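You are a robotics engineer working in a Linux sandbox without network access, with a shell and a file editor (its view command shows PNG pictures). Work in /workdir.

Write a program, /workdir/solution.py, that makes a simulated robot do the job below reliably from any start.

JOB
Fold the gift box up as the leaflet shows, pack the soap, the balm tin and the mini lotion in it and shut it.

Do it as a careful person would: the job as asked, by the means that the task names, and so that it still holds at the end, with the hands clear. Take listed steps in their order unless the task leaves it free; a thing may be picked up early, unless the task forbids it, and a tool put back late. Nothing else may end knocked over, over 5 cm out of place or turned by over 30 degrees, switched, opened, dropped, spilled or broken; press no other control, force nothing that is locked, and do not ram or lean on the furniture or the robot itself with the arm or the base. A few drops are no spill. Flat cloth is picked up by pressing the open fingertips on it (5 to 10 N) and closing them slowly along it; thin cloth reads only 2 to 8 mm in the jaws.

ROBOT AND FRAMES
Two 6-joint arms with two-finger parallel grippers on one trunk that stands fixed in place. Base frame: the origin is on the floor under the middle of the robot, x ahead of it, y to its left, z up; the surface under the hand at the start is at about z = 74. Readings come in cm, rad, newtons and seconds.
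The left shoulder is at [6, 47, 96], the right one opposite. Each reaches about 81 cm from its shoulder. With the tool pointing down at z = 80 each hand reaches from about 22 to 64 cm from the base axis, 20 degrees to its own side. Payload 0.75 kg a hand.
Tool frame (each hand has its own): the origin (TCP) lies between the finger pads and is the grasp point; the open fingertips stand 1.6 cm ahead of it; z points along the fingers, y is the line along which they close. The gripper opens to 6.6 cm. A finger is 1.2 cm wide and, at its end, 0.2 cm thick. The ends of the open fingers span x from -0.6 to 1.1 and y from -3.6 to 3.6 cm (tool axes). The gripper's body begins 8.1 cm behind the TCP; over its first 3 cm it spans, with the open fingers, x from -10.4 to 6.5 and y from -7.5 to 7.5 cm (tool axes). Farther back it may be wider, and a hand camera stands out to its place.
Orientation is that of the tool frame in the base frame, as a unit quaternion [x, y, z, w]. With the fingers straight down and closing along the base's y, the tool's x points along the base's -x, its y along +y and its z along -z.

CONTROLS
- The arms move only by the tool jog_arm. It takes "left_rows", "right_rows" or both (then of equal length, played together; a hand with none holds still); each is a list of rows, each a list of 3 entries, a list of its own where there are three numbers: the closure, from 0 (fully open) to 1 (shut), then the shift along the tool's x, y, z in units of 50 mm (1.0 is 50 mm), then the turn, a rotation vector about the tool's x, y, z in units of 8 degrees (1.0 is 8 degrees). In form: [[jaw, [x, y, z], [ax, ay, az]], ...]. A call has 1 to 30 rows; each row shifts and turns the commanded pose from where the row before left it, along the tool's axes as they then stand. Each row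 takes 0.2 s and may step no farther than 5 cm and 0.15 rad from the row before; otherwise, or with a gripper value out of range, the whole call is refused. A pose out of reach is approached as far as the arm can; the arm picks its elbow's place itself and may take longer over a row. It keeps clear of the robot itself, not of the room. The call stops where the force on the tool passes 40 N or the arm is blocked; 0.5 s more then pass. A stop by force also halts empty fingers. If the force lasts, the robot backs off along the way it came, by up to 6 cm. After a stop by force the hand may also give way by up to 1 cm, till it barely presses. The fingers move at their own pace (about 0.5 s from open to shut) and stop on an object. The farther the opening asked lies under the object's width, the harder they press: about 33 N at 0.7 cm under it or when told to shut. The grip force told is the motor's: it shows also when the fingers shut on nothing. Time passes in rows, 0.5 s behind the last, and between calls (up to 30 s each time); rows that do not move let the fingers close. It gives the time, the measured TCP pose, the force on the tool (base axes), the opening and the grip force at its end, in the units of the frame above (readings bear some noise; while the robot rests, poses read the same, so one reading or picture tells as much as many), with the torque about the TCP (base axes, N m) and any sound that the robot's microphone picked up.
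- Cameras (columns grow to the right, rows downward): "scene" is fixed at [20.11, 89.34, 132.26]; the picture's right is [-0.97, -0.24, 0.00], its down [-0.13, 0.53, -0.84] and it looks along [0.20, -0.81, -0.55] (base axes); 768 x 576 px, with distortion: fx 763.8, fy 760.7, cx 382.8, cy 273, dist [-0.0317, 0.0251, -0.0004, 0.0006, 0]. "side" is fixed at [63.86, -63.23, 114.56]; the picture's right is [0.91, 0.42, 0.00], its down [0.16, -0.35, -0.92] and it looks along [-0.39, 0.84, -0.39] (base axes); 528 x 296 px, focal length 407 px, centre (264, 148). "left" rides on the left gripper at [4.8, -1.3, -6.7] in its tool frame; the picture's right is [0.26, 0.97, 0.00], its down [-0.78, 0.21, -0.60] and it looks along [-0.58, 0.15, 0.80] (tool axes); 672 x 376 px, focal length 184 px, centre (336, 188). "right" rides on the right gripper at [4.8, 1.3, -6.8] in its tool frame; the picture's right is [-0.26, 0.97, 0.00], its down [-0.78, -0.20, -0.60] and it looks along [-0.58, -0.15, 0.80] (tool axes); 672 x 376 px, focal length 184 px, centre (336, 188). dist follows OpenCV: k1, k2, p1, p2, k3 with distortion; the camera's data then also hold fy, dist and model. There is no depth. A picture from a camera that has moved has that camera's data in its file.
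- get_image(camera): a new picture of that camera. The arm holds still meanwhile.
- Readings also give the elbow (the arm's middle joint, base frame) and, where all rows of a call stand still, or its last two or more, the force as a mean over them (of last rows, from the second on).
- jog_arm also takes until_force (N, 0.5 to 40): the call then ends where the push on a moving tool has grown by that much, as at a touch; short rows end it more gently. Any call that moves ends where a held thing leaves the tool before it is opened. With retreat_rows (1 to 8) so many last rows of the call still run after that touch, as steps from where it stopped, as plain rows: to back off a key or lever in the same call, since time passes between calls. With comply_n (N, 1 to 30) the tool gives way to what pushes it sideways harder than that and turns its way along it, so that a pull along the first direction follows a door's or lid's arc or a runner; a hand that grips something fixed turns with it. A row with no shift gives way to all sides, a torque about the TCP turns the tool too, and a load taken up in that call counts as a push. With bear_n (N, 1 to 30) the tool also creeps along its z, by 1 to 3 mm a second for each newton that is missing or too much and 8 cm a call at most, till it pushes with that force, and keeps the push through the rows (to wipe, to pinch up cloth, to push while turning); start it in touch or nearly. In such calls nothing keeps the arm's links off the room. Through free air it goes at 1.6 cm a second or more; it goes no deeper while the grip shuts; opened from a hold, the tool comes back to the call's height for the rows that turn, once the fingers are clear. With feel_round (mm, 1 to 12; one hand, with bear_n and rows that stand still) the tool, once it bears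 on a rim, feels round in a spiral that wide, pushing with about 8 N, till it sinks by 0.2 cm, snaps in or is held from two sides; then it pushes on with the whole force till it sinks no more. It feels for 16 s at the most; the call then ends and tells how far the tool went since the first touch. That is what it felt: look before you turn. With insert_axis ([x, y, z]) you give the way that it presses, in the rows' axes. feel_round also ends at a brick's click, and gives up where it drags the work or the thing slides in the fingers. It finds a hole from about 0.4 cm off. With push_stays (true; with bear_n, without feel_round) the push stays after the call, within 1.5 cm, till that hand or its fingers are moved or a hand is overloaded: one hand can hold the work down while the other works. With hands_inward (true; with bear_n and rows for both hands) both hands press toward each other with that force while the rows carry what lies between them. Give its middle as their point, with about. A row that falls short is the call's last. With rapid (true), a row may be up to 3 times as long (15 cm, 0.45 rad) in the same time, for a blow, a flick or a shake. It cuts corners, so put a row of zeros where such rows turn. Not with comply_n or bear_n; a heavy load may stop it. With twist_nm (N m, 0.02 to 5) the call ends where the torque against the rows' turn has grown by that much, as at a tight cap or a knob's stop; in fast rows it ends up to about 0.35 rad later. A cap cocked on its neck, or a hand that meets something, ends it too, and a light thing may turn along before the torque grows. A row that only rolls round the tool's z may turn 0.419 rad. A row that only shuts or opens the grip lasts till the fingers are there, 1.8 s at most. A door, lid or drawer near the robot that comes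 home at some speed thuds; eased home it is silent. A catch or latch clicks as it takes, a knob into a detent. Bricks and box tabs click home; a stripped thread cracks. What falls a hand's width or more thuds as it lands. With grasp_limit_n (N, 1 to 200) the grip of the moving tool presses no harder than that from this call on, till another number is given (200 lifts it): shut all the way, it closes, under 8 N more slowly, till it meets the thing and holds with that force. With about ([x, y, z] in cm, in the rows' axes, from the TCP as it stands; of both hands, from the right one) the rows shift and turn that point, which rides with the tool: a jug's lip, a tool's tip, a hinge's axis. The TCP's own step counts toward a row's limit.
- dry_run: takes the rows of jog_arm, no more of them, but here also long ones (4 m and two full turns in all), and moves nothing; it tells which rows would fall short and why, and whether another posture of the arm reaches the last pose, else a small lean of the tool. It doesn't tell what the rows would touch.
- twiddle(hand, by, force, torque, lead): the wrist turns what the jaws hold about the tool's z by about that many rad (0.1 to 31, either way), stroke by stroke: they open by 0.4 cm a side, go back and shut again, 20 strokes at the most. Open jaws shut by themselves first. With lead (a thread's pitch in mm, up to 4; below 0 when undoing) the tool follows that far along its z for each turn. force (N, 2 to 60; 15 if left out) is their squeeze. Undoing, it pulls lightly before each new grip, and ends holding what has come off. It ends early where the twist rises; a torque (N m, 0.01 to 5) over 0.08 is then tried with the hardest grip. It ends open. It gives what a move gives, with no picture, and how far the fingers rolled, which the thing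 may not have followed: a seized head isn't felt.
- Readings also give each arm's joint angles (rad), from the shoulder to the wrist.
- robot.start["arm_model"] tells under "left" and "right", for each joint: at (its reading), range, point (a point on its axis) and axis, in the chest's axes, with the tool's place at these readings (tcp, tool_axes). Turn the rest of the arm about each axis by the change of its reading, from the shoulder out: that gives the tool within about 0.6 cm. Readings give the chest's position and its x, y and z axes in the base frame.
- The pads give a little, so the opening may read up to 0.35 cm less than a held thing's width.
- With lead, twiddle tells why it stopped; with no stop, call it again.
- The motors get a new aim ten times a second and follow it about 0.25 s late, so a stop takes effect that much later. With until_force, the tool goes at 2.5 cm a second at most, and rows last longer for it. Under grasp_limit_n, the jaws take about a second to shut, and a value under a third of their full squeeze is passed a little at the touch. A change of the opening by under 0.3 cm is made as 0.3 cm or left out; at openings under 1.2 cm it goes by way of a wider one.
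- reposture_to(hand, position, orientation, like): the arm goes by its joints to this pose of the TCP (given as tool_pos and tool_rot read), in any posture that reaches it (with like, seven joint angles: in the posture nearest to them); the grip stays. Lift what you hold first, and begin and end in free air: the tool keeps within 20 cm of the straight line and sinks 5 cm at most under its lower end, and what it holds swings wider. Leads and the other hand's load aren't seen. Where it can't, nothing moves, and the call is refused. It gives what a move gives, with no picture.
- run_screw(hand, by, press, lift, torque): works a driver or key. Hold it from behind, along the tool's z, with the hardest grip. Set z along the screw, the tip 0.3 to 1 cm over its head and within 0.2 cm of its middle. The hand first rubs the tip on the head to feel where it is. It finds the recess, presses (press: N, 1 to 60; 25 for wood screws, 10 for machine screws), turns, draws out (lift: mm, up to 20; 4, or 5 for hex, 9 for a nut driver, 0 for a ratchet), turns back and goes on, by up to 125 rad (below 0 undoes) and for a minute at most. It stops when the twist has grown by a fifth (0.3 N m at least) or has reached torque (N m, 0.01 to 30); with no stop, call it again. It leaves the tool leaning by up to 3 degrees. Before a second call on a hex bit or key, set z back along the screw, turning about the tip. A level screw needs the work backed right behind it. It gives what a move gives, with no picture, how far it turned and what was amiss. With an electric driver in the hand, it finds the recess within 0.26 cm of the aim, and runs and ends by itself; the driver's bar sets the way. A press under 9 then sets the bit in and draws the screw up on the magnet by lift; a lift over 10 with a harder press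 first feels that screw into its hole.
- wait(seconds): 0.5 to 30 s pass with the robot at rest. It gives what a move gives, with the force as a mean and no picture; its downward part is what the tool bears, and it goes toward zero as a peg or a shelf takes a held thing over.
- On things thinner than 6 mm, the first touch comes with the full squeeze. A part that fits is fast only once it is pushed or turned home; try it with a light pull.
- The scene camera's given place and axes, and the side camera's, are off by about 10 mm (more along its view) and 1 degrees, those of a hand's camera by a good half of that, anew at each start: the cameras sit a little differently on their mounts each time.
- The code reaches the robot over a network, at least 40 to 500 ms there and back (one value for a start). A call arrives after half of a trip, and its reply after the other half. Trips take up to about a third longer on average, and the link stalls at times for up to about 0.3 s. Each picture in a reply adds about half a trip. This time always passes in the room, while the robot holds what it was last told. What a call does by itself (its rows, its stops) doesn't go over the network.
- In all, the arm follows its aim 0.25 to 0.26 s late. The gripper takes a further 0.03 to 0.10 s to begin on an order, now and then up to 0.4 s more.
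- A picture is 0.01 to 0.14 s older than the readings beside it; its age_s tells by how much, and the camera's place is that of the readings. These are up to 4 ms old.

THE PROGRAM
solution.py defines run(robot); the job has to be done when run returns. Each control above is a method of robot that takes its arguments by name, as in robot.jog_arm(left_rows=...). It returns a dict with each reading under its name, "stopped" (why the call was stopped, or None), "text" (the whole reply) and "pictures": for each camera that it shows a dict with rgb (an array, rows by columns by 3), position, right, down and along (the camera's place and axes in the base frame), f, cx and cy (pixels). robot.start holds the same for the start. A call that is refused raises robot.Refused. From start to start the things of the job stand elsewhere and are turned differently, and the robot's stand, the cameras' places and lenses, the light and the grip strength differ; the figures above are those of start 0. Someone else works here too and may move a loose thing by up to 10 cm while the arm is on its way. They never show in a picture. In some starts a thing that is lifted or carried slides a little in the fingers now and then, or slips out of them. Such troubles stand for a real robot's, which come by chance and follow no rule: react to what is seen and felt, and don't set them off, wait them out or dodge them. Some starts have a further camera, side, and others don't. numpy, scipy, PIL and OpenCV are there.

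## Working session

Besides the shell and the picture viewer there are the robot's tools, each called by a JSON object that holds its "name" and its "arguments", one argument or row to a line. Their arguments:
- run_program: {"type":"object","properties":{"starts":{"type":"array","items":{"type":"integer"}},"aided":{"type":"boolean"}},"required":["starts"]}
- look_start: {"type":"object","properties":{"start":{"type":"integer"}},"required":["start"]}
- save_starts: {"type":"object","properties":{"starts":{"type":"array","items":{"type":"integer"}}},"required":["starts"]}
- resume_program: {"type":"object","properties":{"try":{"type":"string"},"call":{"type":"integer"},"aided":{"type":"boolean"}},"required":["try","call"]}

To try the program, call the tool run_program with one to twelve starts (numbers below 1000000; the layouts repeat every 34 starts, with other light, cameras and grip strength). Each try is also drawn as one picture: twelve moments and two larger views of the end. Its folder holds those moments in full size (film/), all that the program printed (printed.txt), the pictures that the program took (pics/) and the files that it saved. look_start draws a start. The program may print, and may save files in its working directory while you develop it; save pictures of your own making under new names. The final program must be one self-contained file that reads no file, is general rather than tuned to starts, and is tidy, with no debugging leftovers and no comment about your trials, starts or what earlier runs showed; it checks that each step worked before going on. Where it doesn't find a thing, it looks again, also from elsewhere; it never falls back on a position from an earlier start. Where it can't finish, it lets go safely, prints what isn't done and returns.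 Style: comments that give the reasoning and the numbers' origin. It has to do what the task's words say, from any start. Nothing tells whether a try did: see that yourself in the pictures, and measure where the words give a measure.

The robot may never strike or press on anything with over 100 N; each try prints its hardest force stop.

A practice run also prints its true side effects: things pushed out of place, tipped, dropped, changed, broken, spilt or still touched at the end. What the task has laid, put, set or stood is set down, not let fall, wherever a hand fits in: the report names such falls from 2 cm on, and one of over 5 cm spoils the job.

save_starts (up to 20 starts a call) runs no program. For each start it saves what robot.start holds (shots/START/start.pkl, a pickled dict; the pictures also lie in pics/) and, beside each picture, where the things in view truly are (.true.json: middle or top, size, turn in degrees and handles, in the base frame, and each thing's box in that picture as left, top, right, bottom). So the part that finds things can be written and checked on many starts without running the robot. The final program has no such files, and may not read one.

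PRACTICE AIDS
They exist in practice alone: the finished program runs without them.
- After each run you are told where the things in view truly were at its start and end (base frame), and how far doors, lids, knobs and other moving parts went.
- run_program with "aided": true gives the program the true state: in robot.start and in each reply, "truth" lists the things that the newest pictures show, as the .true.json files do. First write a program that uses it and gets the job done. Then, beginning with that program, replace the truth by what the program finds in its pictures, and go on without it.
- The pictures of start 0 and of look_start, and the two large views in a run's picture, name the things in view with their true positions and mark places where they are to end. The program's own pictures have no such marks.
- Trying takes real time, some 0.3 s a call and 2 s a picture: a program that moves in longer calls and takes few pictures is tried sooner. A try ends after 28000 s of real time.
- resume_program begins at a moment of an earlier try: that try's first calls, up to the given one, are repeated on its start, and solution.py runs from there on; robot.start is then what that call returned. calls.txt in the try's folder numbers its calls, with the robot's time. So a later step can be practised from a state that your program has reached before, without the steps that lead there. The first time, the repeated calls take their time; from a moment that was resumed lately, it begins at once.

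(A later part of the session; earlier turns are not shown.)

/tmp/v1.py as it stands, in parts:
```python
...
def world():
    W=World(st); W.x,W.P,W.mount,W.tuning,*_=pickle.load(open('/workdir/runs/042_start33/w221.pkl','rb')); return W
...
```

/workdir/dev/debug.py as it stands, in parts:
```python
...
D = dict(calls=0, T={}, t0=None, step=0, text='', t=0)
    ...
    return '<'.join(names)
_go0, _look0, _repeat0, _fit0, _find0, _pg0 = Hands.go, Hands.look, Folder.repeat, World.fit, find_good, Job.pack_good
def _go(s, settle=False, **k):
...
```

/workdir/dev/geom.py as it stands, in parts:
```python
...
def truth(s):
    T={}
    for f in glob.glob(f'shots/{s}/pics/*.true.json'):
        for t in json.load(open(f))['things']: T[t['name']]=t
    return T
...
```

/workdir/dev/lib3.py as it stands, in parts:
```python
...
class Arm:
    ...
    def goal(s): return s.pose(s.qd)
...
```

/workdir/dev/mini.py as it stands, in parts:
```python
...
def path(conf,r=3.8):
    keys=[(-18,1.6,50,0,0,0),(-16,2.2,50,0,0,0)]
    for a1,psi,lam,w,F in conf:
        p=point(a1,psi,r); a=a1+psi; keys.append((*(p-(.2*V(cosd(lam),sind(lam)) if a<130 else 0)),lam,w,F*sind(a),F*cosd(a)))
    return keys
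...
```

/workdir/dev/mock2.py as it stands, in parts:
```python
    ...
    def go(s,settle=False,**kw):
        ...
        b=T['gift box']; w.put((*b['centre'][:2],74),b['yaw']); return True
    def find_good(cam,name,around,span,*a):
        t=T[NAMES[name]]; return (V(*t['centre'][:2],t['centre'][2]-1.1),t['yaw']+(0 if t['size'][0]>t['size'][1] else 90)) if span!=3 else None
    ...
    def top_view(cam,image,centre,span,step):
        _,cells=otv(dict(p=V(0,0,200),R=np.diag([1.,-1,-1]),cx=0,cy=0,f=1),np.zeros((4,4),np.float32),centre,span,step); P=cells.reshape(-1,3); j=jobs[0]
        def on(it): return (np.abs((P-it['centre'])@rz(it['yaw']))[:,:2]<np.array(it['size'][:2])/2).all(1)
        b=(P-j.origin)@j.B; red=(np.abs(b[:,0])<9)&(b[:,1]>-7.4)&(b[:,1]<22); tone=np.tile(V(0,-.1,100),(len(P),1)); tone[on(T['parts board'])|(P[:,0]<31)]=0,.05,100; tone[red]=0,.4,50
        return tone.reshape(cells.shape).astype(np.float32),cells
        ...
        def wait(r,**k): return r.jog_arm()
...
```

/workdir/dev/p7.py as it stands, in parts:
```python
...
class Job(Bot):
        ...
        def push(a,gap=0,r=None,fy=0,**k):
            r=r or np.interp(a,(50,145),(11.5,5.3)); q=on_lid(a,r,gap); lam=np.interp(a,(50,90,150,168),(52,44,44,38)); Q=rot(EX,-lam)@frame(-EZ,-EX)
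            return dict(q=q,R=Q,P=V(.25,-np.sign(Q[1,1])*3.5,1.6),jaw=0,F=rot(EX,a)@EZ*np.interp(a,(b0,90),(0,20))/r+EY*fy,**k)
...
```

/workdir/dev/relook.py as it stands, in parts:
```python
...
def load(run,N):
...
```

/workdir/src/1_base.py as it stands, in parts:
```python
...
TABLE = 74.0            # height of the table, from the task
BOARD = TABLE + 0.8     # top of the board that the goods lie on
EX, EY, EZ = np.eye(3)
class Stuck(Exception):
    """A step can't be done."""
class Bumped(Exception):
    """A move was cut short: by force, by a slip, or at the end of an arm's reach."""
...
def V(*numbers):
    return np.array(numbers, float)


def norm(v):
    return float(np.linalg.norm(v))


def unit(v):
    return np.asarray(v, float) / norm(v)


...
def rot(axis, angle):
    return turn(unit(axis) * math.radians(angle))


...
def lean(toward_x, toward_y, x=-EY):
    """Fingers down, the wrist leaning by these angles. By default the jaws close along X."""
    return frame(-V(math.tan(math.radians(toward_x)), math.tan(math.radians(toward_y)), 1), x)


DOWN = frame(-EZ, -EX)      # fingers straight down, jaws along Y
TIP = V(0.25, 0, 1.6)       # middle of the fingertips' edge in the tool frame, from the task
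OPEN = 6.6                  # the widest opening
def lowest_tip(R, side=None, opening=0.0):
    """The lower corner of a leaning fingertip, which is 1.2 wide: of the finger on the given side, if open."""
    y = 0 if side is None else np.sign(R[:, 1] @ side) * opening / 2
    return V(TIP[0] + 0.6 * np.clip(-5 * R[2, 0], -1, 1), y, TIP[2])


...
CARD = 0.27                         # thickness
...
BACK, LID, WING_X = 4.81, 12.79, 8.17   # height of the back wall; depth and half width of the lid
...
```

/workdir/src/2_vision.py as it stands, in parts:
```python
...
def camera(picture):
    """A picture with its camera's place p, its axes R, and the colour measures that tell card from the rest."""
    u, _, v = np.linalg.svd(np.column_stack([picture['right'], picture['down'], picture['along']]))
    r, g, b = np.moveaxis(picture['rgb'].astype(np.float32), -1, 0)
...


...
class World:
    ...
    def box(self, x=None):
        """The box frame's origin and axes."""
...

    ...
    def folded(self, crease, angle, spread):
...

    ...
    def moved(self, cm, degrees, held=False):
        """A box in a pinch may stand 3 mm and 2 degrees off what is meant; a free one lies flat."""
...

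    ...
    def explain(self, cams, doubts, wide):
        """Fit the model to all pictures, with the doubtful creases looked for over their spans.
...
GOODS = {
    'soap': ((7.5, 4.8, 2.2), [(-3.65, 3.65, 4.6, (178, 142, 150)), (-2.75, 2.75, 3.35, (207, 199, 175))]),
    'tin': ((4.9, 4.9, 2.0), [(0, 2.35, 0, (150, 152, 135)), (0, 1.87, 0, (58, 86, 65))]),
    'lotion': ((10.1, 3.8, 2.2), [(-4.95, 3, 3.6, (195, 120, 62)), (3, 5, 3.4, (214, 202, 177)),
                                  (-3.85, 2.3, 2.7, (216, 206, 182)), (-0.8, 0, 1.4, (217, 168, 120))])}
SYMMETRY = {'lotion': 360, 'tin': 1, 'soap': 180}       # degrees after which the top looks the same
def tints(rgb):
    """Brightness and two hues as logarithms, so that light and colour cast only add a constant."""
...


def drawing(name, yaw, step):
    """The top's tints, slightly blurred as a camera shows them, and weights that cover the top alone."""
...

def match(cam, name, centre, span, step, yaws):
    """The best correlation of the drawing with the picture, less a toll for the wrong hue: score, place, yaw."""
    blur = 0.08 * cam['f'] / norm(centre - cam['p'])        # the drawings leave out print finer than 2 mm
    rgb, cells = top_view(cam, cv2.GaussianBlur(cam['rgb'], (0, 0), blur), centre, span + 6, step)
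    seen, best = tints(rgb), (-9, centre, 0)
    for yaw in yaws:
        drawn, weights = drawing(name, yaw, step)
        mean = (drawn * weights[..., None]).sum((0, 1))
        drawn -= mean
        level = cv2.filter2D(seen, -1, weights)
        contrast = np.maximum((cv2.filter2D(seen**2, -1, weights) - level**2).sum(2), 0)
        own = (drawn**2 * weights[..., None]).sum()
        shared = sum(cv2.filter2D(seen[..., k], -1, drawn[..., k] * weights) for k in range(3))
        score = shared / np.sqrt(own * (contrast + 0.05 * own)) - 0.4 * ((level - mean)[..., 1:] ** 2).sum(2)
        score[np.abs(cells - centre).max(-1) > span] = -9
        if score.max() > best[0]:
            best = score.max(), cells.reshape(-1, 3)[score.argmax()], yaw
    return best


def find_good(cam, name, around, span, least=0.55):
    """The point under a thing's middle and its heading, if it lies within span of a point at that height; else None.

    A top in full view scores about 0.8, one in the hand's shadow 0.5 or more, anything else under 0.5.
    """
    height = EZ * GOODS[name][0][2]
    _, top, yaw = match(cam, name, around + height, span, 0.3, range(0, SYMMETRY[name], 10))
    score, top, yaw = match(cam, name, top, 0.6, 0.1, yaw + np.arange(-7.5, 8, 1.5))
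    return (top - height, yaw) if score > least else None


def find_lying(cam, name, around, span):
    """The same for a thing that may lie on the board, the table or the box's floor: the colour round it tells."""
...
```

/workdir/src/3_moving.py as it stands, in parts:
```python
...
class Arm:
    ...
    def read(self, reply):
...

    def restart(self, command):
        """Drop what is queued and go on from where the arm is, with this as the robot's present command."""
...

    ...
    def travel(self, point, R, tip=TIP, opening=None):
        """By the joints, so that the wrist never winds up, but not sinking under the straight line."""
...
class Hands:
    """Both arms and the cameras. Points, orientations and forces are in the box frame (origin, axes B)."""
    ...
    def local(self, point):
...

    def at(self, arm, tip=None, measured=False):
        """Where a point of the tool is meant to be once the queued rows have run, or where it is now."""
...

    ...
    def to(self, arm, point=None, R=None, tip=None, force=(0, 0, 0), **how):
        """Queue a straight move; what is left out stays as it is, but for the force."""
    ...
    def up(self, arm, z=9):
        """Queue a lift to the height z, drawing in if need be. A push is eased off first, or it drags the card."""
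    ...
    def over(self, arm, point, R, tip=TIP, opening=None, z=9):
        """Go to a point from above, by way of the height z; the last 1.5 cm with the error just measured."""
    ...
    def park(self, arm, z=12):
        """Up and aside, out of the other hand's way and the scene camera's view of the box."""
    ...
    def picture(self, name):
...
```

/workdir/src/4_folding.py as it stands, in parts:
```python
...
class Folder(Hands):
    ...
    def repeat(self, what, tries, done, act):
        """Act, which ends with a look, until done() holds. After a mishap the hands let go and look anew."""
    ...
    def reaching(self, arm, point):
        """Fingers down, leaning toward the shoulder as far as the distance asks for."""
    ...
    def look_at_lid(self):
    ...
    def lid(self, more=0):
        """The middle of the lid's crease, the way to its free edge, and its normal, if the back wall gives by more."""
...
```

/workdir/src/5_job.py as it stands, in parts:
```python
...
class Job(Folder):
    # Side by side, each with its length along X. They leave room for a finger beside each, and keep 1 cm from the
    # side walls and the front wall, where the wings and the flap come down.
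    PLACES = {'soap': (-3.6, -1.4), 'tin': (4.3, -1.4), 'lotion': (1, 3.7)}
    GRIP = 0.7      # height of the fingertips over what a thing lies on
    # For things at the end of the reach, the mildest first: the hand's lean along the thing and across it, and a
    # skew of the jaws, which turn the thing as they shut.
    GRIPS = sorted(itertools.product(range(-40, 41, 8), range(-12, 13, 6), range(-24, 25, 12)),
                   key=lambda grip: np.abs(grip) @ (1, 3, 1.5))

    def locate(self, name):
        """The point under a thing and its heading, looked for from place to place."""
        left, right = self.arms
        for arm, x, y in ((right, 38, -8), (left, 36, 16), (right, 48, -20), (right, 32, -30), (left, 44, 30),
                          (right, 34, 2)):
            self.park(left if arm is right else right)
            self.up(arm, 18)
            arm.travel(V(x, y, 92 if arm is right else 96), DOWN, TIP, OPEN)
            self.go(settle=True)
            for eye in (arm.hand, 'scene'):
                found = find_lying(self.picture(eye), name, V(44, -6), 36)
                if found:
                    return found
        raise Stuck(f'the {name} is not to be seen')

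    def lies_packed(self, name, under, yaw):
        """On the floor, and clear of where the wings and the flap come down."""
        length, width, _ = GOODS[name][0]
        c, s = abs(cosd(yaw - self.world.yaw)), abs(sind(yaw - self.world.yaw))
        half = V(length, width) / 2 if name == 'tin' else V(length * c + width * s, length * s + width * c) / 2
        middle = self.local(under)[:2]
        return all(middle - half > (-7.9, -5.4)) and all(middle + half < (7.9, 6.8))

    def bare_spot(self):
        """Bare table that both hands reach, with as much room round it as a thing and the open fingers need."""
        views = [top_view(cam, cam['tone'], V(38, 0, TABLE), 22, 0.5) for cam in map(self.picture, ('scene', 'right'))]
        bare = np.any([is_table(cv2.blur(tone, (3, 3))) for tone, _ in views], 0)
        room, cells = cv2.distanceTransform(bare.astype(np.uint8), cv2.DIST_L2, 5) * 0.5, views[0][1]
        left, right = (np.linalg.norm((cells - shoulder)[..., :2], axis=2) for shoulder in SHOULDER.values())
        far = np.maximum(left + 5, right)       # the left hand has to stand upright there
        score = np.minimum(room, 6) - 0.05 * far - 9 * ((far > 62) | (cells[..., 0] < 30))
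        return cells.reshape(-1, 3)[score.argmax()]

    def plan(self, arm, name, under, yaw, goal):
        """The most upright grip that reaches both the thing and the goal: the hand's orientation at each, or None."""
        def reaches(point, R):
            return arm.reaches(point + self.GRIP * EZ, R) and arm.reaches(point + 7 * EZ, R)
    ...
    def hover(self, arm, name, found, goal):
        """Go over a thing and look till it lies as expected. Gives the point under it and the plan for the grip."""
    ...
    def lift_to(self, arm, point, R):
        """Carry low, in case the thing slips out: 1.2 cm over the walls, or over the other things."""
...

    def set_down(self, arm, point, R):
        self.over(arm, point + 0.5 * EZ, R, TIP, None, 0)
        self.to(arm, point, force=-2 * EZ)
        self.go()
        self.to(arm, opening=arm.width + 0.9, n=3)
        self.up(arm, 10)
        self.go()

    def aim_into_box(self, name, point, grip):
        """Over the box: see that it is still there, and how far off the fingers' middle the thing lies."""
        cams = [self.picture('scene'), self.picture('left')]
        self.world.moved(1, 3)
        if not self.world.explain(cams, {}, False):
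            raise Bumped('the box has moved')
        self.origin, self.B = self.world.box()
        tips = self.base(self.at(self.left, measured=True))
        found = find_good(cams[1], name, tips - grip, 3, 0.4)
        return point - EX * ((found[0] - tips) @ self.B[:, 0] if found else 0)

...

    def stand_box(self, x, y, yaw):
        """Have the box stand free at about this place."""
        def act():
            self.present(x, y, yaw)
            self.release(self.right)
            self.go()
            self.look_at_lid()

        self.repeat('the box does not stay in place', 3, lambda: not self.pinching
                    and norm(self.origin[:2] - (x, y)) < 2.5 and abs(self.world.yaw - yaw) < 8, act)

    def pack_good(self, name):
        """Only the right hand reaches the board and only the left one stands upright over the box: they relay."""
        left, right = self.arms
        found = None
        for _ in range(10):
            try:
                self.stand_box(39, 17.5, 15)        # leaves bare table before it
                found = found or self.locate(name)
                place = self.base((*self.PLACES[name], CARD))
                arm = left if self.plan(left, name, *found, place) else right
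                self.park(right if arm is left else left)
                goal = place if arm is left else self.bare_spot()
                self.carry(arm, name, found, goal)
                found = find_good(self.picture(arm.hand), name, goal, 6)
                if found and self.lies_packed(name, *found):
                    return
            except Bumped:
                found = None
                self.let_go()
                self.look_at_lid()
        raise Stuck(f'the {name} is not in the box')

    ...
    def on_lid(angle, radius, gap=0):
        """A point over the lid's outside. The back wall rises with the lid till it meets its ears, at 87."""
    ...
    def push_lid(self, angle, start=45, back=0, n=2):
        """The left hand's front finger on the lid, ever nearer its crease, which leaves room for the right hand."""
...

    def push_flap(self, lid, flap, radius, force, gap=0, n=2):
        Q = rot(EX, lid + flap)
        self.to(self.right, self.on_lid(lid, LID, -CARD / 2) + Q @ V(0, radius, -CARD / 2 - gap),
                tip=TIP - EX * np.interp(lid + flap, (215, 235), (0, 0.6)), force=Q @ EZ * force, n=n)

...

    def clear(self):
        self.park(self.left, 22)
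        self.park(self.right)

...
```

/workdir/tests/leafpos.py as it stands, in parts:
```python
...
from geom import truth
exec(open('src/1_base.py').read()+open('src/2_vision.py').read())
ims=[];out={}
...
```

View /tmp/o.png

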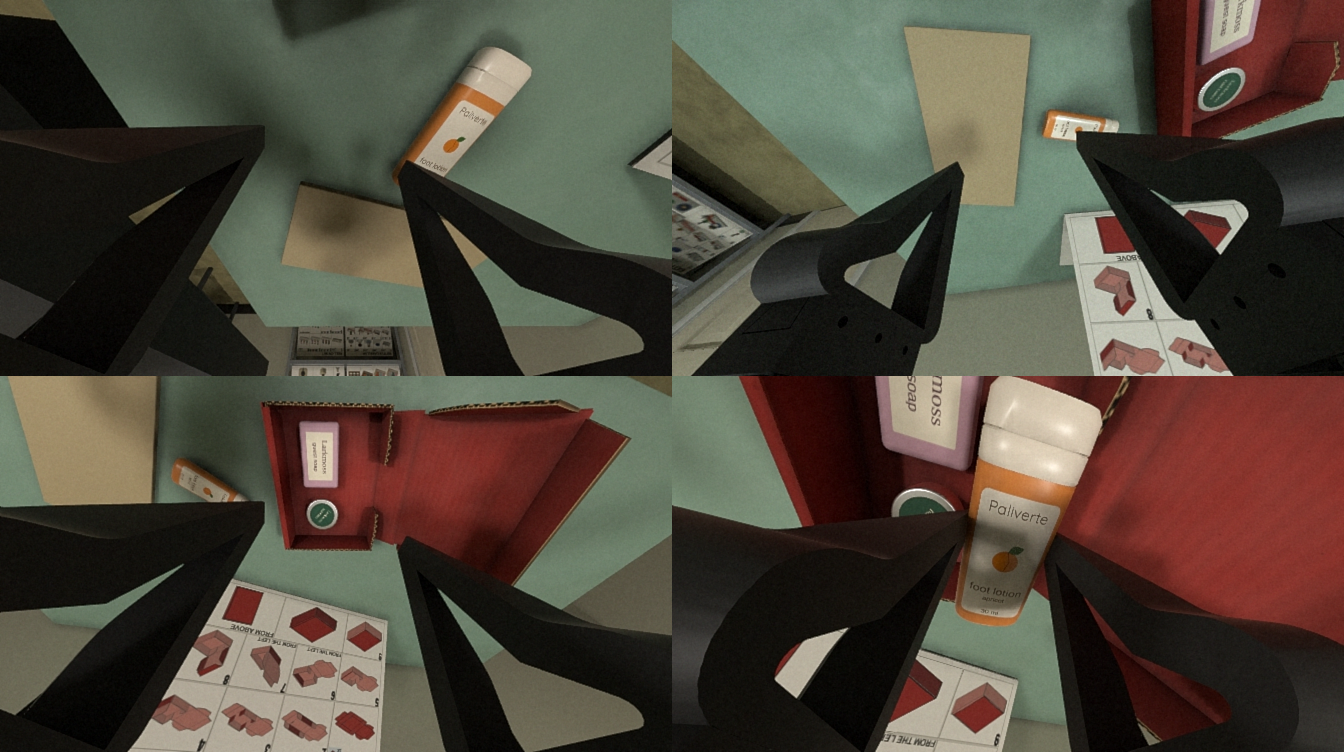

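```bash
cd /workdir; python3 - <<'E'
p='src/2_vision.py'; s=open(p).read()
a=s.index("def match("); b=s.index("def find_good(")
s=s[:a]+'''def match(cam, name, centre, span, step, yaws):
    """The best correlation of the drawing with the picture, less tolls for the wrong hue and for what is hidden.

    Gives the score, the place and the yaw. What is nearly black is a finger, or lies outside the picture.
    """
    blur = 0.08 * cam['f'] / norm(centre - cam['p'])        # the drawings leave out print finer than 2 mm
    rgb, cells = top_view(cam, cv2.GaussianBlur(cam['rgb'], (0, 0), blur), centre, span + 6, step)
    shown = cv2.erode((rgb.max(2) > 42).astype(np.float32), np.ones((2 * int(0.3 / step) + 1,) * 2))
    seen, best = np.moveaxis(tints(rgb), -1, 0) * shown, (-9, centre, 0)
    for yaw in yaws:
        drawn, weights = drawing(name, yaw, step)
        drawn = np.moveaxis(drawn, -1, 0)
        share = np.maximum(cv2.filter2D(shown, -1, weights), 0.01)

        def mean(image, pattern=1):
            return cv2.filter2D(image, -1, weights * pattern) / share

        level, due = V(*map(mean, seen)), V(*(mean(shown, tint) for tint in drawn))
        contrast = np.maximum(mean((seen**2).sum(0)) - (level**2).sum(0), 0)
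        own = np.maximum(mean(shown, (drawn**2).sum(0)) - (due**2).sum(0), 1e-3)
        shared = sum(map(mean, seen, drawn)) - (level * due).sum(0)
        score = shared / np.sqrt(own * (contrast + 0.05 * own)) - 0.4 * ((level - due)[1:] ** 2).sum(0)
        score -= 0.5 * (1 - share)
        score[(np.abs(cells - centre).max(-1) > span) | (share < 0.6)] = -9
        if score.max() > best[0]:
            best = score.max(), cells.reshape(-1, 3)[score.argmax()], yaw
    return best


'''+s[b:]
open(p,'w').write(s)

p='src/5_job.py'; s=open(p).read()
a=s.index("    # Side by side"); b=s.index("    def lies_packed(")
s=s[:a]+'''    # Side by side, each with its length along X. They leave room for a finger beside each, and keep 1 cm from the
    # side walls and the front wall, where the wings and the flap come down.
    PLACES = {'soap': (-3.2, -1.4), 'tin': (4.4, -1.4), 'lotion': (0.5, 3.7)}
    GRIP = 0.7      # height of the fingertips over what a thing lies on
    # For things at the end of the reach, the mildest first: the hand's lean along the thing and across it, and a
    # skew of the jaws, which turn the thing as they shut.
    GRIPS = sorted(itertools.product(range(-40, 41, 8), range(-12, 13, 6), range(-24, 25, 12)),
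                   key=lambda grip: np.abs(grip) @ (1, 3, 1.5))

    def locate(self, name):
        """The point under a thing and its heading. The fingers leave only a strip of the view free, so it is swept."""
        for arm, y in ((self.right, -8), (self.left, 14), (self.right, -28), (self.left, 34)):
            self.park(self.left if arm is self.right else self.right)
            self.up(arm, 21)
            for outward in (20, 0, 38):
                arm.travel(V(38, y, 95), lean(-outward, 0, -EX), TIP, OPEN)
                self.go(settle=True)
                found = find_lying(self.picture(arm.hand), name, V(44, y), 26)
                if found:
                    return found
            found = find_lying(self.picture('scene'), name, V(44, 0), 40)
            if found:
                return found
        raise Stuck(f'the {name} is not to be seen')

    def draw_in(self, name, under):
        """A thing too far out to grip is drawn toward the right shoulder by a fingertip on its top."""
        arm, top = self.right, self.local(under + EZ * GOODS[name][0][2])
        R = self.reaching(arm, top)
        way = unit(-R[:, 2] * (1, 1, 0))
        self.over(arm, top + 0.6 * EZ, R, lowest_tip(R), 0)
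        self.to(arm, top, force=-6 * EZ)
        self.to(arm, force=-6 * EZ, n=2)
        self.to(arm, top + 4.5 * way, force=2 * way - 6 * EZ, step=0.5)
        self.up(arm)
        self.go()

'''+s[b:]
a=s.index("    def aim_into_box("); b=s.index("    def stand_box(")
s=s[:a]+'''    def check_box(self):
        """Before a thing is lowered into it: the box is still where it was."""
        was = self.origin
        self.world.moved(1, 3)
        seen = self.world.explain([self.picture('scene'), self.picture('left')], {}, False)
        self.origin, self.B = self.world.box()
        if not seen or norm(self.origin - was) > 1.5:
            raise Bumped('the box has moved')

    def carry(self, arm, name, found, goal):
        """Take a thing across its width and set it down at goal; after a mishap, where it came from."""
        under, pick, put = self.hover(arm, name, found, goal)
        grip = EZ * max(self.GRIP, 0.2 + abs(pick[2, 1]) * OPEN / 2 + abs(pick[2, 0]) * 0.6)
        point, R = self.local(goal + grip), self.B.T @ put
        self.lower(arm, self.local(under + grip), self.B.T @ pick)
        self.to(arm, opening=0, n=4)
        self.go()
        if not -0.7 < arm.width - GOODS[name][0][1] < 1.2:
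            raise Bumped(f'the {name} is not in the hand')
        try:
            self.lift_to(arm, goal, put)
            if goal[2] > TABLE:
                self.check_box()
            self.set_down(arm, point, R)
        except Bumped:
            if arm.opening == 0 and arm.width > 2:
                arm.restart(arm.sent)
                self.lift_to(arm, under, pick)
                self.set_down(arm, self.local(under + grip), self.B.T @ pick)
            raise

'''+s[b:]
s=s.replace('''    def set_down(self, arm, point, R):
        self.over(arm, point + 0.5 * EZ, R, TIP, None, 0)
''','''    def lower(self, arm, point, R):
        self.over(arm, point, R, TIP, None, 0)
        if self.at(arm, measured=True)[2] > point[2] + 1:
            raise Bumped('something is in the way')

    def set_down(self, arm, point, R):
        self.lower(arm, point + 0.5 * EZ, R)
''')
s=s.replace('''                goal = place if arm is left else self.bare_spot()
''','''                goal = place if arm is left else self.bare_spot()
                if not self.plan(arm, name, *found, goal):
                    self.draw_in(name, found[0])
                    found = None
                    continue
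''')
a=s.index("    def push_flap("); b=s.index("    def clear(self):")
s=s[:a]+'''    def push_flap(self, lid, heading, force, gap=0, n=2):
        """The right fingertip on the flap, as far out as the front wall lets it.

        It pushes toward the lid's crease, so that the lid is neither drawn shut nor open.
        """
        edge, Q = self.on_lid(lid, LID, -CARD / 2), rot(EX, heading)
        point = edge + Q @ V(0, min(2.9, edge[2] - 6.3), -CARD / 2 - gap)
        self.to(self.right, point, tip=TIP - EX * np.interp(heading, (215, 235), (0, 0.6)),
                force=force * unit(self.on_lid(lid, 0) - point), n=n)

    LID_HAND = lean(-10, -45)       # the right hand, leaning out of the lid's way

    def lower_lid(self):
        """The left hand brings the lid over till the wings dip in, while the right one holds the box back."""
        left, right = self.arms
        (hinge, along, normal), start = self.lid(), self.lid_angle()
        R = rot(EX, -52) @ DOWN
        self.over(left, hinge + 16 * along - 2.6 * normal, R, TIP - EY * np.sign(R[1, 1]) * 3.5, OPEN, 21)
        self.to(left, hinge + 11.5 * along - 2.1 * normal)
        self.go(settle=True)
        self.over(right, (0, -6.55, 5.8), self.LID_HAND, lowest_tip(self.LID_HAND), 0)
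        self.to(right, (0, -6.55, 4.95), force=-18 * EZ)
        self.go()
        for angle in np.linspace(start, 144, 13):
            self.push_lid(angle, start)
            self.to(right, force=(0, np.interp(angle, (45, 90, 120, 144), (1, 5, 5, 1)), -18), n=2)
        self.go()
        self.to(right)
        self.to(right, (0, -10, 7), n=3)
        self.go()

    def tuck_flap(self, start):
        """The flap rests too far out to clear the front wall, so it is held past square while the lid goes down.

        The left hand's rear finger then stands behind the back wall and takes the push.
        """
        left, right = self.arms
        heading = start + self.world.angle('flap')
        self.push_lid(start, n=5)
        self.to(right, (0, -11, 11))
        self.go(settle=True)
        self.push_flap(start, heading, 0, gap=1.2, n=None)
        self.go(settle=True)
        for share in np.linspace(0, 1, 6):
            self.push_flap(start, heading + (262 - heading) * share, 7 * share)
            self.push_lid(start, back=4 * share)
        self.go()
        for angle in np.linspace(start, 166, 5)[1:]:        # at 163 the flap's edge passes the wall's top
            self.push_flap(angle, np.interp(angle, (150, 162), (262, 270)), 8, n=3)
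            self.push_lid(angle, back=5, n=3)
        self.go()
        self.to(right, (0, -8, 8))
        self.push_lid(166, n=3)
        self.to(right, (0, -7.5, 10))
        self.to(right, self.on_lid(166, 11.3, 1.2), tip=lowest_tip(self.LID_HAND))
        self.go()
        self.to(right, self.on_lid(166, 11.3))
        self.go()
        self.to(left, self.at(left) + (0, 1, 1.5), n=4)

    def press_lid(self):
        """Nothing stops the lid at the rim, so it is pressed only till it is level. Tells whether it got there."""
        right, level = self.right, self.on_lid(180, 11.5)
        for force in (1, 3, 5, 8):
            self.to(right, level, force=-force * EZ, n=6)
            self.go()
            above = self.at(right, measured=True)[2] - level[2]
            if above < 0.35 or above > 2.8:     # so high, the flap stands on the wall
                break
        self.robot.wait(seconds=5)
        self.up(right, 12)
        self.up(self.left, 14)
        self.go()
        return above < 0.6

    def lid_angle(self):
        return self.world.angle('back_wall') + self.world.angle('lid')

    def shut(self):
        level = False

        def act():
            nonlocal level
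            level, start = False, self.lid_angle()
            self.doubts = {'back_wall': (32, 88), 'lid': (0, 96)}
            if start < 140:
                self.lower_lid()
            else:
                R = rot(EX, -40) @ DOWN
                self.over(self.left, self.on_lid(150, 5.3) + (0, 1, 1), R, TIP - EY * np.sign(R[1, 1]) * 3.5, OPEN, 14)
                self.over(self.right, (0, -11, 11), self.LID_HAND, TIP, 0, 11)
            self.tuck_flap(np.clip(start, 150, 163))
            level = self.press_lid()
            for crease, angle in (('back_wall', 87), ('lid', 92 if level else 77), ('flap', 88)):
                self.world.folded(crease, angle, 3)
            self.park(self.right)
            self.look_at_lid()

        self.park(self.right)
        self.look_at_lid()
        # The finger tells that the lid got level, the pictures that it stayed: they show that to about 8 degrees.
        self.repeat('the lid is not shut', 4, lambda: level and self.lid_angle() > 169, act)

'''+s[b:]
open(p,'w').write(s)

p='dev/debug.py'; s=open(p).read()
s=s.replace("Hands.go, Hands.look,","""_pic0 = Hands.picture
def _pic(s, name):
    cam = _pic0(s, name)
    if s.STEPS[D['step']] == 'pack': pickle.dump(dict(cam={k: v for k, v in cam.items() if k != 'tone'}, T={n: D['T'].get(n) for n in GOODS}, t0=D['t0']), open(f"g{D['calls']}.pkl", 'wb'))
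    return cam
Hands.picture = _pic
Hands.go, Hands.look,""")
open(p,'w').write(s)
E
sed -i "s/s.world.explain/s.world.explain/" dev/mock2.py; python3 dev/mock2.py 8 29 -p | tail -20
cat > dev/gtest.py <<'E'
"""scores of the goods' matcher on the start pictures: true match vs best false one"""
import sys,pickle,time; sys.path.insert(0,'/workdir/dev')
from relook import *
from geom import truth
NAMES={'soap':'soap','tin':'balm tin','lotion':'mini lotion'}
rows=[]
for st in range(int(sys.argv[1]),34,int(sys.argv[2])):
    S=pickle.load(open(f'shots/{st}/start.pkl','rb')); T=truth(st)
    for eye in ('scene','right','left'):
        cam=camera(S['pictures'][eye]); out=f'{st} {eye:5s}'
        for n in GOODS:
            t=V(*T[NAMES[n]]['centre']); h=GOODS[n][0][2]; t0=time.time()
            _,top,yaw=match(cam,n,V(44,-6,BOARD+h),30,.3,range(0,SYMMETRY[n],10)); sc,top,yaw=match(cam,n,top,.6,.1,yaw+np.arange(-7.5,8,1.5))
            out+=f' {n} {sc:.2f}{"+" if norm((top-t)[:2])<4 else "-"}'
        print(out,f'{time.time()-t0:.1f}s',flush=True)
E
python3 dev/gtest.py 0 4
```

```text
8 fold_ears hold:823 act:1183 {'rsoap': 1.1} 3/4
8 crease_front over:816 hold:821 {'rsoap': 1.1} 0/16
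8 fold_lid_tabs over:816 bend:980 {'lq4': 0.7} 14/20
8 carry right soap [ 41.8 -11.8  74.8] -> [36.5  2.5 74. ] (0, 0)
8 carry left soap [36.5  2.5 74. ] -> [36.3 15.3 74.3] (0, 0)
8 carry right tin [ 50.6 -11.8  74.7] -> [36.5  2.5 74. ] (0, 0)
8 carry left tin [36.5  2.5 74. ] -> [43.6 17.3 74.3] (0, 0)
8 carry right lotion [ 59.2 -13.8  74.8] -> [36.5  2.5 74. ] (-16, 0)
8 carry left lotion [36.5  2.5 74. ] -> [38.5 21.2 74.3] (0, 0)
29 fold_ears hold:823 act:1183 {'rsoap': 1.1} 3/4
29 crease_front over:816 hold:821 {'rsoap': 1.1} 0/16
29 fold_lid_tabs over:816 bend:980 {'lq4': 0.7} 14/20
29 carry right soap [ 45.  -11.5  74.8] -> [36.5  2.5 74. ] (0, 0)
29 carry left soap [36.5  2.5 74. ] -> [36.3 15.3 74.3] (0, 0)
29 carry right tin [52.8 -7.4 74.7] -> [36.5  2.5 74. ] (-8, 0)
29 carry left tin [36.5  2.5 74. ] -> [43.6 17.3 74.3] (0, 0)
29 carry right lotion [61.4 -5.3 74.8] -> [36.5  2.5 74. ] (-39, -12)
29 carry left lotion [36.5  2.5 74. ] -> [38.5 21.2 74.3] (0, 0)
0 scene soap 0.40- tin 0.86- lotion 0.60+ 3.3s
0 right soap 0.73+ tin 0.88+ lotion 0.81+ 2.7s
0 left  soap 0.72+ tin 0.88+ lotion 0.37- 3.5s
4 scene soap 0.90+ tin 0.88+ lotion 0.79+ 2.5s
4 right soap 0.89+ tin 0.89+ lotion 0.74+ 2.9s
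4 left  soap 0.37- tin 0.86+ lotion 0.80+ 2.5s
8 scene soap 0.68+ tin 0.85+ lotion 0.70+ 3.2s
8 right soap 0.84+ tin 0.79+ lotion 0.66+ 3.0s
8 left  soap 0.82+ tin 0.41- lotion 0.40- 3.0s
12 scene soap 0.85+ tin 0.91+ lotion 0.61+ 3.0s
12 right soap 0.80+ tin 0.89+ lotion 0.72+ 3.0s
12 left  soap 0.38- tin 0.89+ lotion 0.82+ 3.2s
16 scene soap 0.77+ tin 0.84+ lotion 0.40- 3.2s
16 right soap 0.89+ tin 0.89+ lotion 0.85+ 3.2s
16 left  soap 0.75+ tin 0.84+ lotion 0.39- 3.2s
20 scene soap 0.90+ tin 0.81+ lotion 0.34- 3.2s
20 right soap 0.90+ tin 0.87+ lotion 0.31- 3.4s
20 left  soap 0.55+ tin 0.77+ lotion 0.36- 3.4s
24 scene soap 0.71+ tin 0.88+ lotion 0.72+ 3.4s
24 right soap 0.82+ tin 0.87+ lotion 0.80+ 2.9s
24 left  soap 0.33- tin 0.33- lotion 0.78+ 2.4s
28 scene soap 0.85+ tin 0.90+ lotion 0.72+ 2.5s
28 right soap 0.89+ tin 0.84+ lotion 0.68+ 2.4s
28 left  soap 0.67+ tin 0.37- lotion 0.37- 2.4s
32 scene soap 0.86+ tin 0.85+ lotion 0.73+ 3.2s
32 right soap 0.88+ tin 0.88+ lotion 0.77+ 4.2s
32 left  soap 0.80+ tin 0.85+ lotion 0.34- 3.2s
```

```bash
cd /workdir; dev/mk runs/052_start3/w370.pkl
```

```text
(no output)
```

{"name": "resume_program", "arguments": {
  "try": "052_start3",
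  "call": 370,
  "aided": true
}}

```text
start 3: the program crashed; ended at 763 s after 0 calls; force stops 0; side effects: none; picture: runs/053_start3/film.png
truly, at the start (base frame, cm): gift box middle [48.3, 24.7, 74.1], turned -3.0 degrees; soap middle [43.9, -4.1, 75.9], turned 8.0 degrees; gift box inside top [48.3, 24.9, 74.3], turned -3.0 degrees; balm tin middle [45.3, -12.8, 75.8], turned -8.0 degrees; mini lotion middle [44.6, -21.7, 75.9], turned 87.0 degrees; parts board middle [44.3, -12.9, 74.4], turned 2.0 degrees; gift box left side middle [37.2, 25.2, 74.1], turned to 0.0 degrees (shut 90.0, open 0.0); gift box left back ear middle [37.7, 34.5, 74.1], turned to 0.0 degrees (shut 90.0, open 0.0); gift box left front ear middle [36.8, 15.7, 74.1], turned to -0.0 degrees (shut 90.0, open 0.0); gift box inner wall middle [47.6, 10.0, 74.1], turned to 0.0 degrees (shut 90.0, open 0.0); gift box back wall middle [48.7, 34.0, 74.1], turned to -0.0 degrees (shut 90.0, open 0.0); gift box front wall middle [47.8, 15.4, 74.1], turned to -0.0 degrees (shut 90.0, open 0.0); gift box wall top middle [47.7, 12.7, 74.1], turned to -0.0 degrees (shut 90.0, open 0.0); gift box left lid wing middle [39.1, 43.6, 74.1], turned to 0.0 degrees (shut 90.0, open 0.0); gift box right side middle [59.3, 24.2, 74.1], turned to 0.0 degrees (shut 90.0, open 0.0); gift box lid middle [49.1, 42.8, 74.1], turned to -0.0 degrees (shut 90.0, open 0.0)
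truly, at the end (base frame, cm): gift box middle [39.1, 17.3, 74.1], turned 14.0 degrees; soap middle [35.9, 14.5, 75.4], turned 12.0 degrees; gift box inside top [39.1, 17.5, 74.3], turned 14.0 degrees; balm tin middle [43.6, 17.0, 75.3], turned 75.0 degrees; mini lotion middle [37.3, 20.5, 75.4], turned 104.0 degrees; gift box lid flap middle [34.1, 37.1, 87.0], turned to 59.3 degrees (shut 90.0, open 0.0); gift box lid middle [35.2, 32.5, 81.1], turned to -0.3 degrees (shut 90.0, open 0.0); gift box right lid wing middle [43.5, 33.7, 82.7], turned to 87.5 degrees (shut 90.0, open 0.0); gift box left lid wing middle [27.5, 29.6, 82.7], turned to 88.1 degrees (shut 90.0, open 0.0); gift box back wall middle [37.0, 25.9, 75.7], turned to 38.6 degrees (shut 90.0, open 0.0); gift box right back ear middle [43.3, 25.4, 76.6], turned to 85.7 degrees (shut 90.0, open 0.0); gift box left back ear middle [31.7, 22.3, 76.6], turned to 87.0 degrees (shut 90.0, open 0.0); gift box right side middle [47.6, 19.5, 76.6], turned to 88.8 degrees (shut 90.0, open 0.0); gift box left side middle [30.7, 15.2, 76.6], turned to 88.8 degrees (shut 90.0, open 0.0); gift box wall top middle [40.8, 10.9, 79.0], turned to 79.9 degrees (shut 90.0, open 0.0); parts board middle [44.3, -12.9, 74.4], turned 2.0 degrees
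truly, parts that move: gift box left side turns from 90 (shut) to 0 (open) degrees: 0 at the start, 0 to 142.7 on the way, 88.8 at the end; gift box left back ear turns from 90 (shut) to 0 (open) degrees: 0 at the start, -18.7 to 150.6 on the way, 87 at the end; gift box left front ear turns from 90 (shut) to 0 (open) degrees: -0 at the start, -18.8 to 150.4 on the way, 89.6 at the end; gift box inner wall turns from 90 (shut) to 0 (open) degrees: 0 at the start, 0 to 110.4 on the way, 99.1 at the end; gift box back wall turns from 90 (shut) to 0 (open) degrees: -0 at the start, -1.4 to 44.7 on the way, 38.6 at the end; gift box front wall turns from 90 (shut) to 0 (open) degrees: -0 at the start, -2.9 to 90.3 on the way, 89.5 at the end; gift box wall top turns from 90 (shut) to 0 (open) degrees: -0 at the start, -0.2 to 97.4 on the way, 79.9 at the end; gift box left lid wing turns from 90 (shut) to 0 (open) degrees: 0 at the start, -0.3 to 147.5 on the way, 88.1 at the end
Traceback (most recent call last):
  File "solution.py", line 1778, in <module>
    _go0, _look0, _repeat0, _fit0, _find0, _pg0 = _pic0 = Hands.picture
    ^^^^^^^^^^^^^^^^^^^^^^^^^^^^^^^^^^^^^^^^^^^
TypeError: cannot unpack non-iterable function object
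```

```bash
cd /workdir; dev/ls $(dev/L); dev/mk runs/052_start3/w395.pkl
```

```text
(no output)
```

{"name": "resume_program", "arguments": {
  "try": "052_start3",
  "call": 395,
  "aided": true
}}

```text
start 3: the program crashed; ended at 821 s after 0 calls; force stops 0; side effects: none; picture: runs/054_start3/film.png
truly, at the start (base frame, cm): gift box middle [48.3, 24.7, 74.1], turned -3.0 degrees; soap middle [43.9, -4.1, 75.9], turned 8.0 degrees; gift box inside top [48.3, 24.9, 74.3], turned -3.0 degrees; balm tin middle [45.3, -12.8, 75.8], turned -8.0 degrees; mini lotion middle [44.6, -21.7, 75.9], turned 87.0 degrees; parts board middle [44.3, -12.9, 74.4], turned 2.0 degrees; gift box left side middle [37.2, 25.2, 74.1], turned to 0.0 degrees (shut 90.0, open 0.0); gift box left back ear middle [37.7, 34.5, 74.1], turned to 0.0 degrees (shut 90.0, open 0.0); gift box left front ear middle [36.8, 15.7, 74.1], turned to -0.0 degrees (shut 90.0, open 0.0); gift box inner wall middle [47.6, 10.0, 74.1], turned to 0.0 degrees (shut 90.0, open 0.0); gift box back wall middle [48.7, 34.0, 74.1], turned to -0.0 degrees (shut 90.0, open 0.0); gift box front wall middle [47.8, 15.4, 74.1], turned to -0.0 degrees (shut 90.0, open 0.0); gift box wall top middle [47.7, 12.7, 74.1], turned to -0.0 degrees (shut 90.0, open 0.0); gift box left lid wing middle [39.1, 43.6, 74.1], turned to 0.0 degrees (shut 90.0, open 0.0); gift box right side middle [59.3, 24.2, 74.1], turned to 0.0 degrees (shut 90.0, open 0.0); gift box lid middle [49.1, 42.8, 74.1], turned to -0.0 degrees (shut 90.0, open 0.0)
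truly, at the end (base frame, cm): gift box middle [39.3, 17.4, 74.1], turned 15.0 degrees; soap middle [36.1, 14.5, 75.4], turned 12.0 degrees; mini lotion middle [37.5, 20.5, 75.4], turned 104.0 degrees; gift box lid middle [39.0, 18.5, 80.8], turned to 77.2 degrees (shut 90.0, open 0.0); gift box back wall middle [37.5, 24.2, 76.6], turned to 85.6 degrees (shut 90.0, open 0.0); gift box left back ear middle [31.8, 22.2, 76.6], turned to 89.2 degrees (shut 90.0, open 0.0); gift box right back ear middle [43.4, 25.3, 76.6], turned to 89.2 degrees (shut 90.0, open 0.0); gift box left lid wing middle [31.2, 15.6, 79.2], turned to 88.1 degrees (shut 90.0, open 0.0); gift box right lid wing middle [47.2, 19.8, 79.2], turned to 87.5 degrees (shut 90.0, open 0.0); gift box lid flap middle [40.7, 12.0, 80.8], turned to 89.6 degrees (shut 90.0, open 0.0); gift box left side middle [30.9, 15.1, 76.6], turned to 89.1 degrees (shut 90.0, open 0.0); gift box right side middle [47.7, 19.6, 76.6], turned to 89.1 degrees (shut 90.0, open 0.0); parts board middle [44.3, -12.9, 74.4], turned 2.0 degrees; gift box wall top middle [41.0, 11.0, 79.0], turned to 89.4 degrees (shut 90.0, open 0.0); gift box inner wall middle [40.9, 11.3, 76.6], turned to 89.8 degrees (shut 90.0, open 0.0); gift box front wall middle [41.1, 10.6, 76.6], turned to 89.4 degrees (shut 90.0, open 0.0)
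truly, parts that move: gift box left side turns from 90 (shut) to 0 (open) degrees: 0 at the start, 0 to 89.1 on the way, 89.1 at the end; gift box left back ear turns from 90 (shut) to 0 (open) degrees: 0 at the start, 0 to 90 on the way, 89.2 at the end; gift box left front ear turns from 90 (shut) to 0 (open) degrees: -0 at the start, -0 to -0 on the way, -0 at the end; gift box inner wall turns from 90 (shut) to 0 (open) degrees: 0 at the start, 0 to 99.1 on the way, 89.8 at the end; gift box back wall turns from 90 (shut) to 0 (open) degrees: -0 at the start, -0 to 90.5 on the way, 85.6 at the end; gift box front wall turns from 90 (shut) to 0 (open) degrees: -0 at the start, -0 to 90 on the way, 89.4 at the end; gift box wall top turns from 90 (shut) to 0 (open) degrees: -0 at the start, -0 to 89.4 on the way, 89.4 at the end; gift box left lid wing turns from 90 (shut) to 0 (open) degrees: 0 at the start, 0 to 88.1 on the way, 88.1 at the end
Traceback (most recent call last):
  File "solution.py", line 1778, in <module>
    _go0, _look0, _repeat0, _fit0, _find0, _pg0 = _pic0 = Hands.picture
    ^^^^^^^^^^^^^^^^^^^^^^^^^^^^^^^^^^^^^^^^^^^
TypeError: cannot unpack non-iterable function object
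```

```bash
cd /workdir; dev/ls $(dev/L); dev/mk runs/052_start29/w327.pkl
```

```text
(no output)
```

{"name": "resume_program", "arguments": {
  "try": "052_start29",
  "call": 327,
  "aided": true
}}

```text
start 29: the program crashed; ended at 735 s after 0 calls; force stops 0; side effects: none; picture: runs/055_start29/film.png
truly, at the start (base frame, cm): gift box middle [42.0, 16.3, 74.1], turned -28.0 degrees; soap middle [45.0, -11.5, 75.9], turned 117.0 degrees; gift box inside top [42.1, 16.4, 74.3], turned -28.0 degrees; balm tin middle [52.8, -7.4, 75.8], turned 101.0 degrees; mini lotion middle [61.4, -5.3, 75.9], turned -164.0 degrees; gift box left side middle [32.3, 21.5, 74.1], turned to 0.0 degrees (shut 90.0, open 0.0); gift box left back ear middle [36.7, 29.6, 74.1], turned to 0.0 degrees (shut 90.0, open 0.0); gift box left front ear middle [27.8, 13.1, 74.1], turned to -0.0 degrees (shut 90.0, open 0.0); gift box back wall middle [46.4, 24.5, 74.1], turned to -0.0 degrees (shut 90.0, open 0.0); gift box front wall middle [37.6, 8.0, 74.1], turned to -0.0 degrees (shut 90.0, open 0.0); gift box wall top middle [36.3, 5.6, 74.1], turned to -0.0 degrees (shut 90.0, open 0.0); gift box inner wall middle [35.0, 3.3, 74.1], turned to 0.0 degrees (shut 90.0, open 0.0); gift box right side middle [51.8, 11.0, 74.1], turned to 0.0 degrees (shut 90.0, open 0.0); gift box left lid wing middle [41.9, 37.2, 74.1], turned to 0.0 degrees (shut 90.0, open 0.0); gift box lid middle [50.6, 32.2, 74.1], turned to -0.0 degrees (shut 90.0, open 0.0); gift box right back ear middle [56.1, 19.2, 74.1], turned to 0.0 degrees (shut 90.0, open 0.0)
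truly, at the end (base frame, cm): gift box middle [39.0, 17.3, 74.1], turned 14.0 degrees; soap middle [36.0, 15.3, 75.4], turned -166.0 degrees; gift box inside top [39.0, 17.4, 74.3], turned 14.0 degrees; balm tin middle [43.4, 17.6, 75.3], turned -160.0 degrees; mini lotion middle [61.4, -5.3, 75.9], turned -164.0 degrees; gift box wall top middle [40.7, 10.9, 79.0], turned to 78.9 degrees (shut 90.0, open 0.0); gift box right side middle [47.5, 19.4, 76.6], turned to 88.7 degrees (shut 90.0, open 0.0); gift box right front ear middle [46.3, 12.3, 76.6], turned to 89.6 degrees (shut 90.0, open 0.0); gift box inner wall middle [40.6, 11.2, 76.7], turned to 100.1 degrees (shut 90.0, open 0.0); gift box front wall middle [40.8, 10.5, 76.6], turned to 89.5 degrees (shut 90.0, open 0.0); gift box right back ear middle [43.2, 25.2, 76.6], turned to 87.3 degrees (shut 90.0, open 0.0); gift box back wall middle [36.9, 25.7, 75.7], turned to 41.2 degrees (shut 90.0, open 0.0); gift box left front ear middle [35.1, 9.4, 76.6], turned to 89.6 degrees (shut 90.0, open 0.0); gift box left back ear middle [31.5, 22.3, 76.6], turned to 85.7 degrees (shut 90.0, open 0.0); gift box right lid wing middle [43.5, 33.2, 83.1], turned to 87.3 degrees (shut 90.0, open 0.0); gift box left side middle [30.6, 15.1, 76.6], turned to 88.7 degrees (shut 90.0, open 0.0)
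truly, parts that move: gift box left side turns from 90 (shut) to 0 (open) degrees: 0 at the start, 0 to 144.1 on the way, 88.7 at the end; gift box left back ear turns from 90 (shut) to 0 (open) degrees: 0 at the start, -22.5 to 148.3 on the way, 85.7 at the end; gift box left front ear turns from 90 (shut) to 0 (open) degrees: -0 at the start, -22.5 to 150.5 on the way, 89.6 at the end; gift box back wall turns from 90 (shut) to 0 (open) degrees: -0 at the start, -1.3 to 44.7 on the way, 41.2 at the end; gift box front wall turns from 90 (shut) to 0 (open) degrees: -0 at the start, -3.3 to 90.3 on the way, 89.5 at the end; gift box wall top turns from 90 (shut) to 0 (open) degrees: -0 at the start, -0.3 to 97.2 on the way, 78.9 at the end; gift box inner wall turns from 90 (shut) to 0 (open) degrees: 0 at the start, 0 to 110.7 on the way, 100.1 at the end; gift box right side turns from 90 (shut) to 0 (open) degrees: 0 at the start, 0 to 140.2 on the way, 88.7 at the end
Traceback (most recent call last):
  File "solution.py", line 1778, in <module>
    _go0, _look0, _repeat0, _fit0, _find0, _pg0 = _pic0 = Hands.picture
    ^^^^^^^^^^^^^^^^^^^^^^^^^^^^^^^^^^^^^^^^^^^
TypeError: cannot unpack non-iterable function object
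```

```bash
cd /workdir; dev/ls $(dev/L) | head -90
```

```text
(no output)
```

```bash
cd /workdir; grep -n "_pic" dev/debug.py | cut -c1-160
```

```text
37:_go0, _look0, _repeat0, _fit0, _find0, _pg0 = _pic0 = Hands.picture
38:def _pic(s, name):
39:    cam = _pic0(s, name)
42:Hands.picture = _pic
81:_pic0 = Hands.picture
82:def _pic(s, name):
83:    cam = _pic0(s, name)
86:Hands.picture = _pic
```

```bash
cd /workdir; python3 - <<'E'
L=open('dev/debug.py').read().split('\n')
print(L[42][:200])
L[36:43]=['_go0, _look0, _repeat0, _fit0, _find0, _pg0 = '+L[42]]
open('dev/debug.py','w').write('\n'.join(L))
s=open('dev/mk').read().replace("compile(s,'solution.py','exec')","os.chdir('/tmp'); exec(compile(s,'solution.py','exec'),{})")
open('dev/mk','w').write(s)
E
sed -n 37,38p dev/debug.py | cut -c1-200; dev/mk runs/052_start3/w370.pkl && echo built
```

```text
Hands.go, Hands.look, Folder.repeat, World.fit, find_good, Job.pack_good
_go0, _look0, _repeat0, _fit0, _find0, _pg0 = Hands.go, Hands.look, Folder.repeat, World.fit, find_good, Job.pack_good
def _go(s, settle=False, **k):
built
```

{"name": "resume_program", "arguments": {
  "try": "052_start3",
  "call": 370,
  "aided": true
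}}

```text
start 3: the program ran to its end; ended at 824 s after 28 calls; force stops 0; side effects: none; picture: runs/056_start3/film.png
truly, at the start (base frame, cm): gift box middle [48.3, 24.7, 74.1], turned -3.0 degrees; soap middle [43.9, -4.1, 75.9], turned 8.0 degrees; gift box inside top [48.3, 24.9, 74.3], turned -3.0 degrees; balm tin middle [45.3, -12.8, 75.8], turned -8.0 degrees; mini lotion middle [44.6, -21.7, 75.9], turned 87.0 degrees; parts board middle [44.3, -12.9, 74.4], turned 2.0 degrees; gift box left side middle [37.2, 25.2, 74.1], turned to 0.0 degrees (shut 90.0, open 0.0); gift box left back ear middle [37.7, 34.5, 74.1], turned to 0.0 degrees (shut 90.0, open 0.0); gift box left front ear middle [36.8, 15.7, 74.1], turned to -0.0 degrees (shut 90.0, open 0.0); gift box inner wall middle [47.6, 10.0, 74.1], turned to 0.0 degrees (shut 90.0, open 0.0); gift box back wall middle [48.7, 34.0, 74.1], turned to -0.0 degrees (shut 90.0, open 0.0); gift box front wall middle [47.8, 15.4, 74.1], turned to -0.0 degrees (shut 90.0, open 0.0); gift box wall top middle [47.7, 12.7, 74.1], turned to -0.0 degrees (shut 90.0, open 0.0); gift box left lid wing middle [39.1, 43.6, 74.1], turned to 0.0 degrees (shut 90.0, open 0.0); gift box right side middle [59.3, 24.2, 74.1], turned to 0.0 degrees (shut 90.0, open 0.0); gift box lid middle [49.1, 42.8, 74.1], turned to -0.0 degrees (shut 90.0, open 0.0)
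truly, at the end (base frame, cm): gift box middle [39.1, 17.5, 74.1], turned 14.0 degrees; soap middle [35.9, 14.7, 75.4], turned 12.0 degrees; gift box inside top [39.1, 17.7, 74.3], turned 14.0 degrees; gift box back wall middle [37.4, 24.3, 76.6], turned to 87.9 degrees (shut 90.0, open 0.0); parts board middle [44.3, -12.9, 74.4], turned 2.0 degrees; gift box left back ear middle [31.7, 22.4, 76.6], turned to 90.2 degrees (shut 90.0, open 0.0); gift box lid middle [38.9, 18.2, 78.7], turned to 94.1 degrees (shut 90.0, open 0.0); gift box left lid wing middle [31.0, 15.9, 76.9], turned to 88.1 degrees (shut 90.0, open 0.0); gift box right lid wing middle [47.0, 20.0, 76.9], turned to 87.8 degrees (shut 90.0, open 0.0); gift box left side middle [30.7, 15.4, 76.6], turned to 89.5 degrees (shut 90.0, open 0.0); gift box right side middle [47.5, 19.6, 76.6], turned to 89.5 degrees (shut 90.0, open 0.0); gift box wall top middle [40.7, 11.1, 79.0], turned to 80.1 degrees (shut 90.0, open 0.0); gift box lid flap middle [40.5, 11.9, 76.5], turned to 85.7 degrees (shut 90.0, open 0.0); gift box inner wall middle [40.6, 11.5, 76.7], turned to 98.9 degrees (shut 90.0, open 0.0); gift box front wall middle [40.8, 10.8, 76.6], turned to 89.5 degrees (shut 90.0, open 0.0)
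truly, parts that move: gift box left side turns from 90 (shut) to 0 (open) degrees: 0 at the start, 0 to 89.5 on the way, 89.5 at the end; gift box left back ear turns from 90 (shut) to 0 (open) degrees: 0 at the start, 0 to 90.3 on the way, 90.2 at the end; gift box left front ear turns from 90 (shut) to 0 (open) degrees: -0 at the start, -0 to -0 on the way, -0 at the end; gift box inner wall turns from 90 (shut) to 0 (open) degrees: 0 at the start, 0 to 99.1 on the way, 98.9 at the end; gift box back wall turns from 90 (shut) to 0 (open) degrees: -0 at the start, -0 to 90.5 on the way, 87.9 at the end; gift box front wall turns from 90 (shut) to 0 (open) degrees: -0 at the start, -0 to 90 on the way, 89.5 at the end; gift box wall top turns from 90 (shut) to 0 (open) degrees: -0 at the start, -0 to 80.1 on the way, 80.1 at the end; gift box left lid wing turns from 90 (shut) to 0 (open) degrees: 0 at the start, 0 to 88.1 on the way, 88.1 at the end
finished
```

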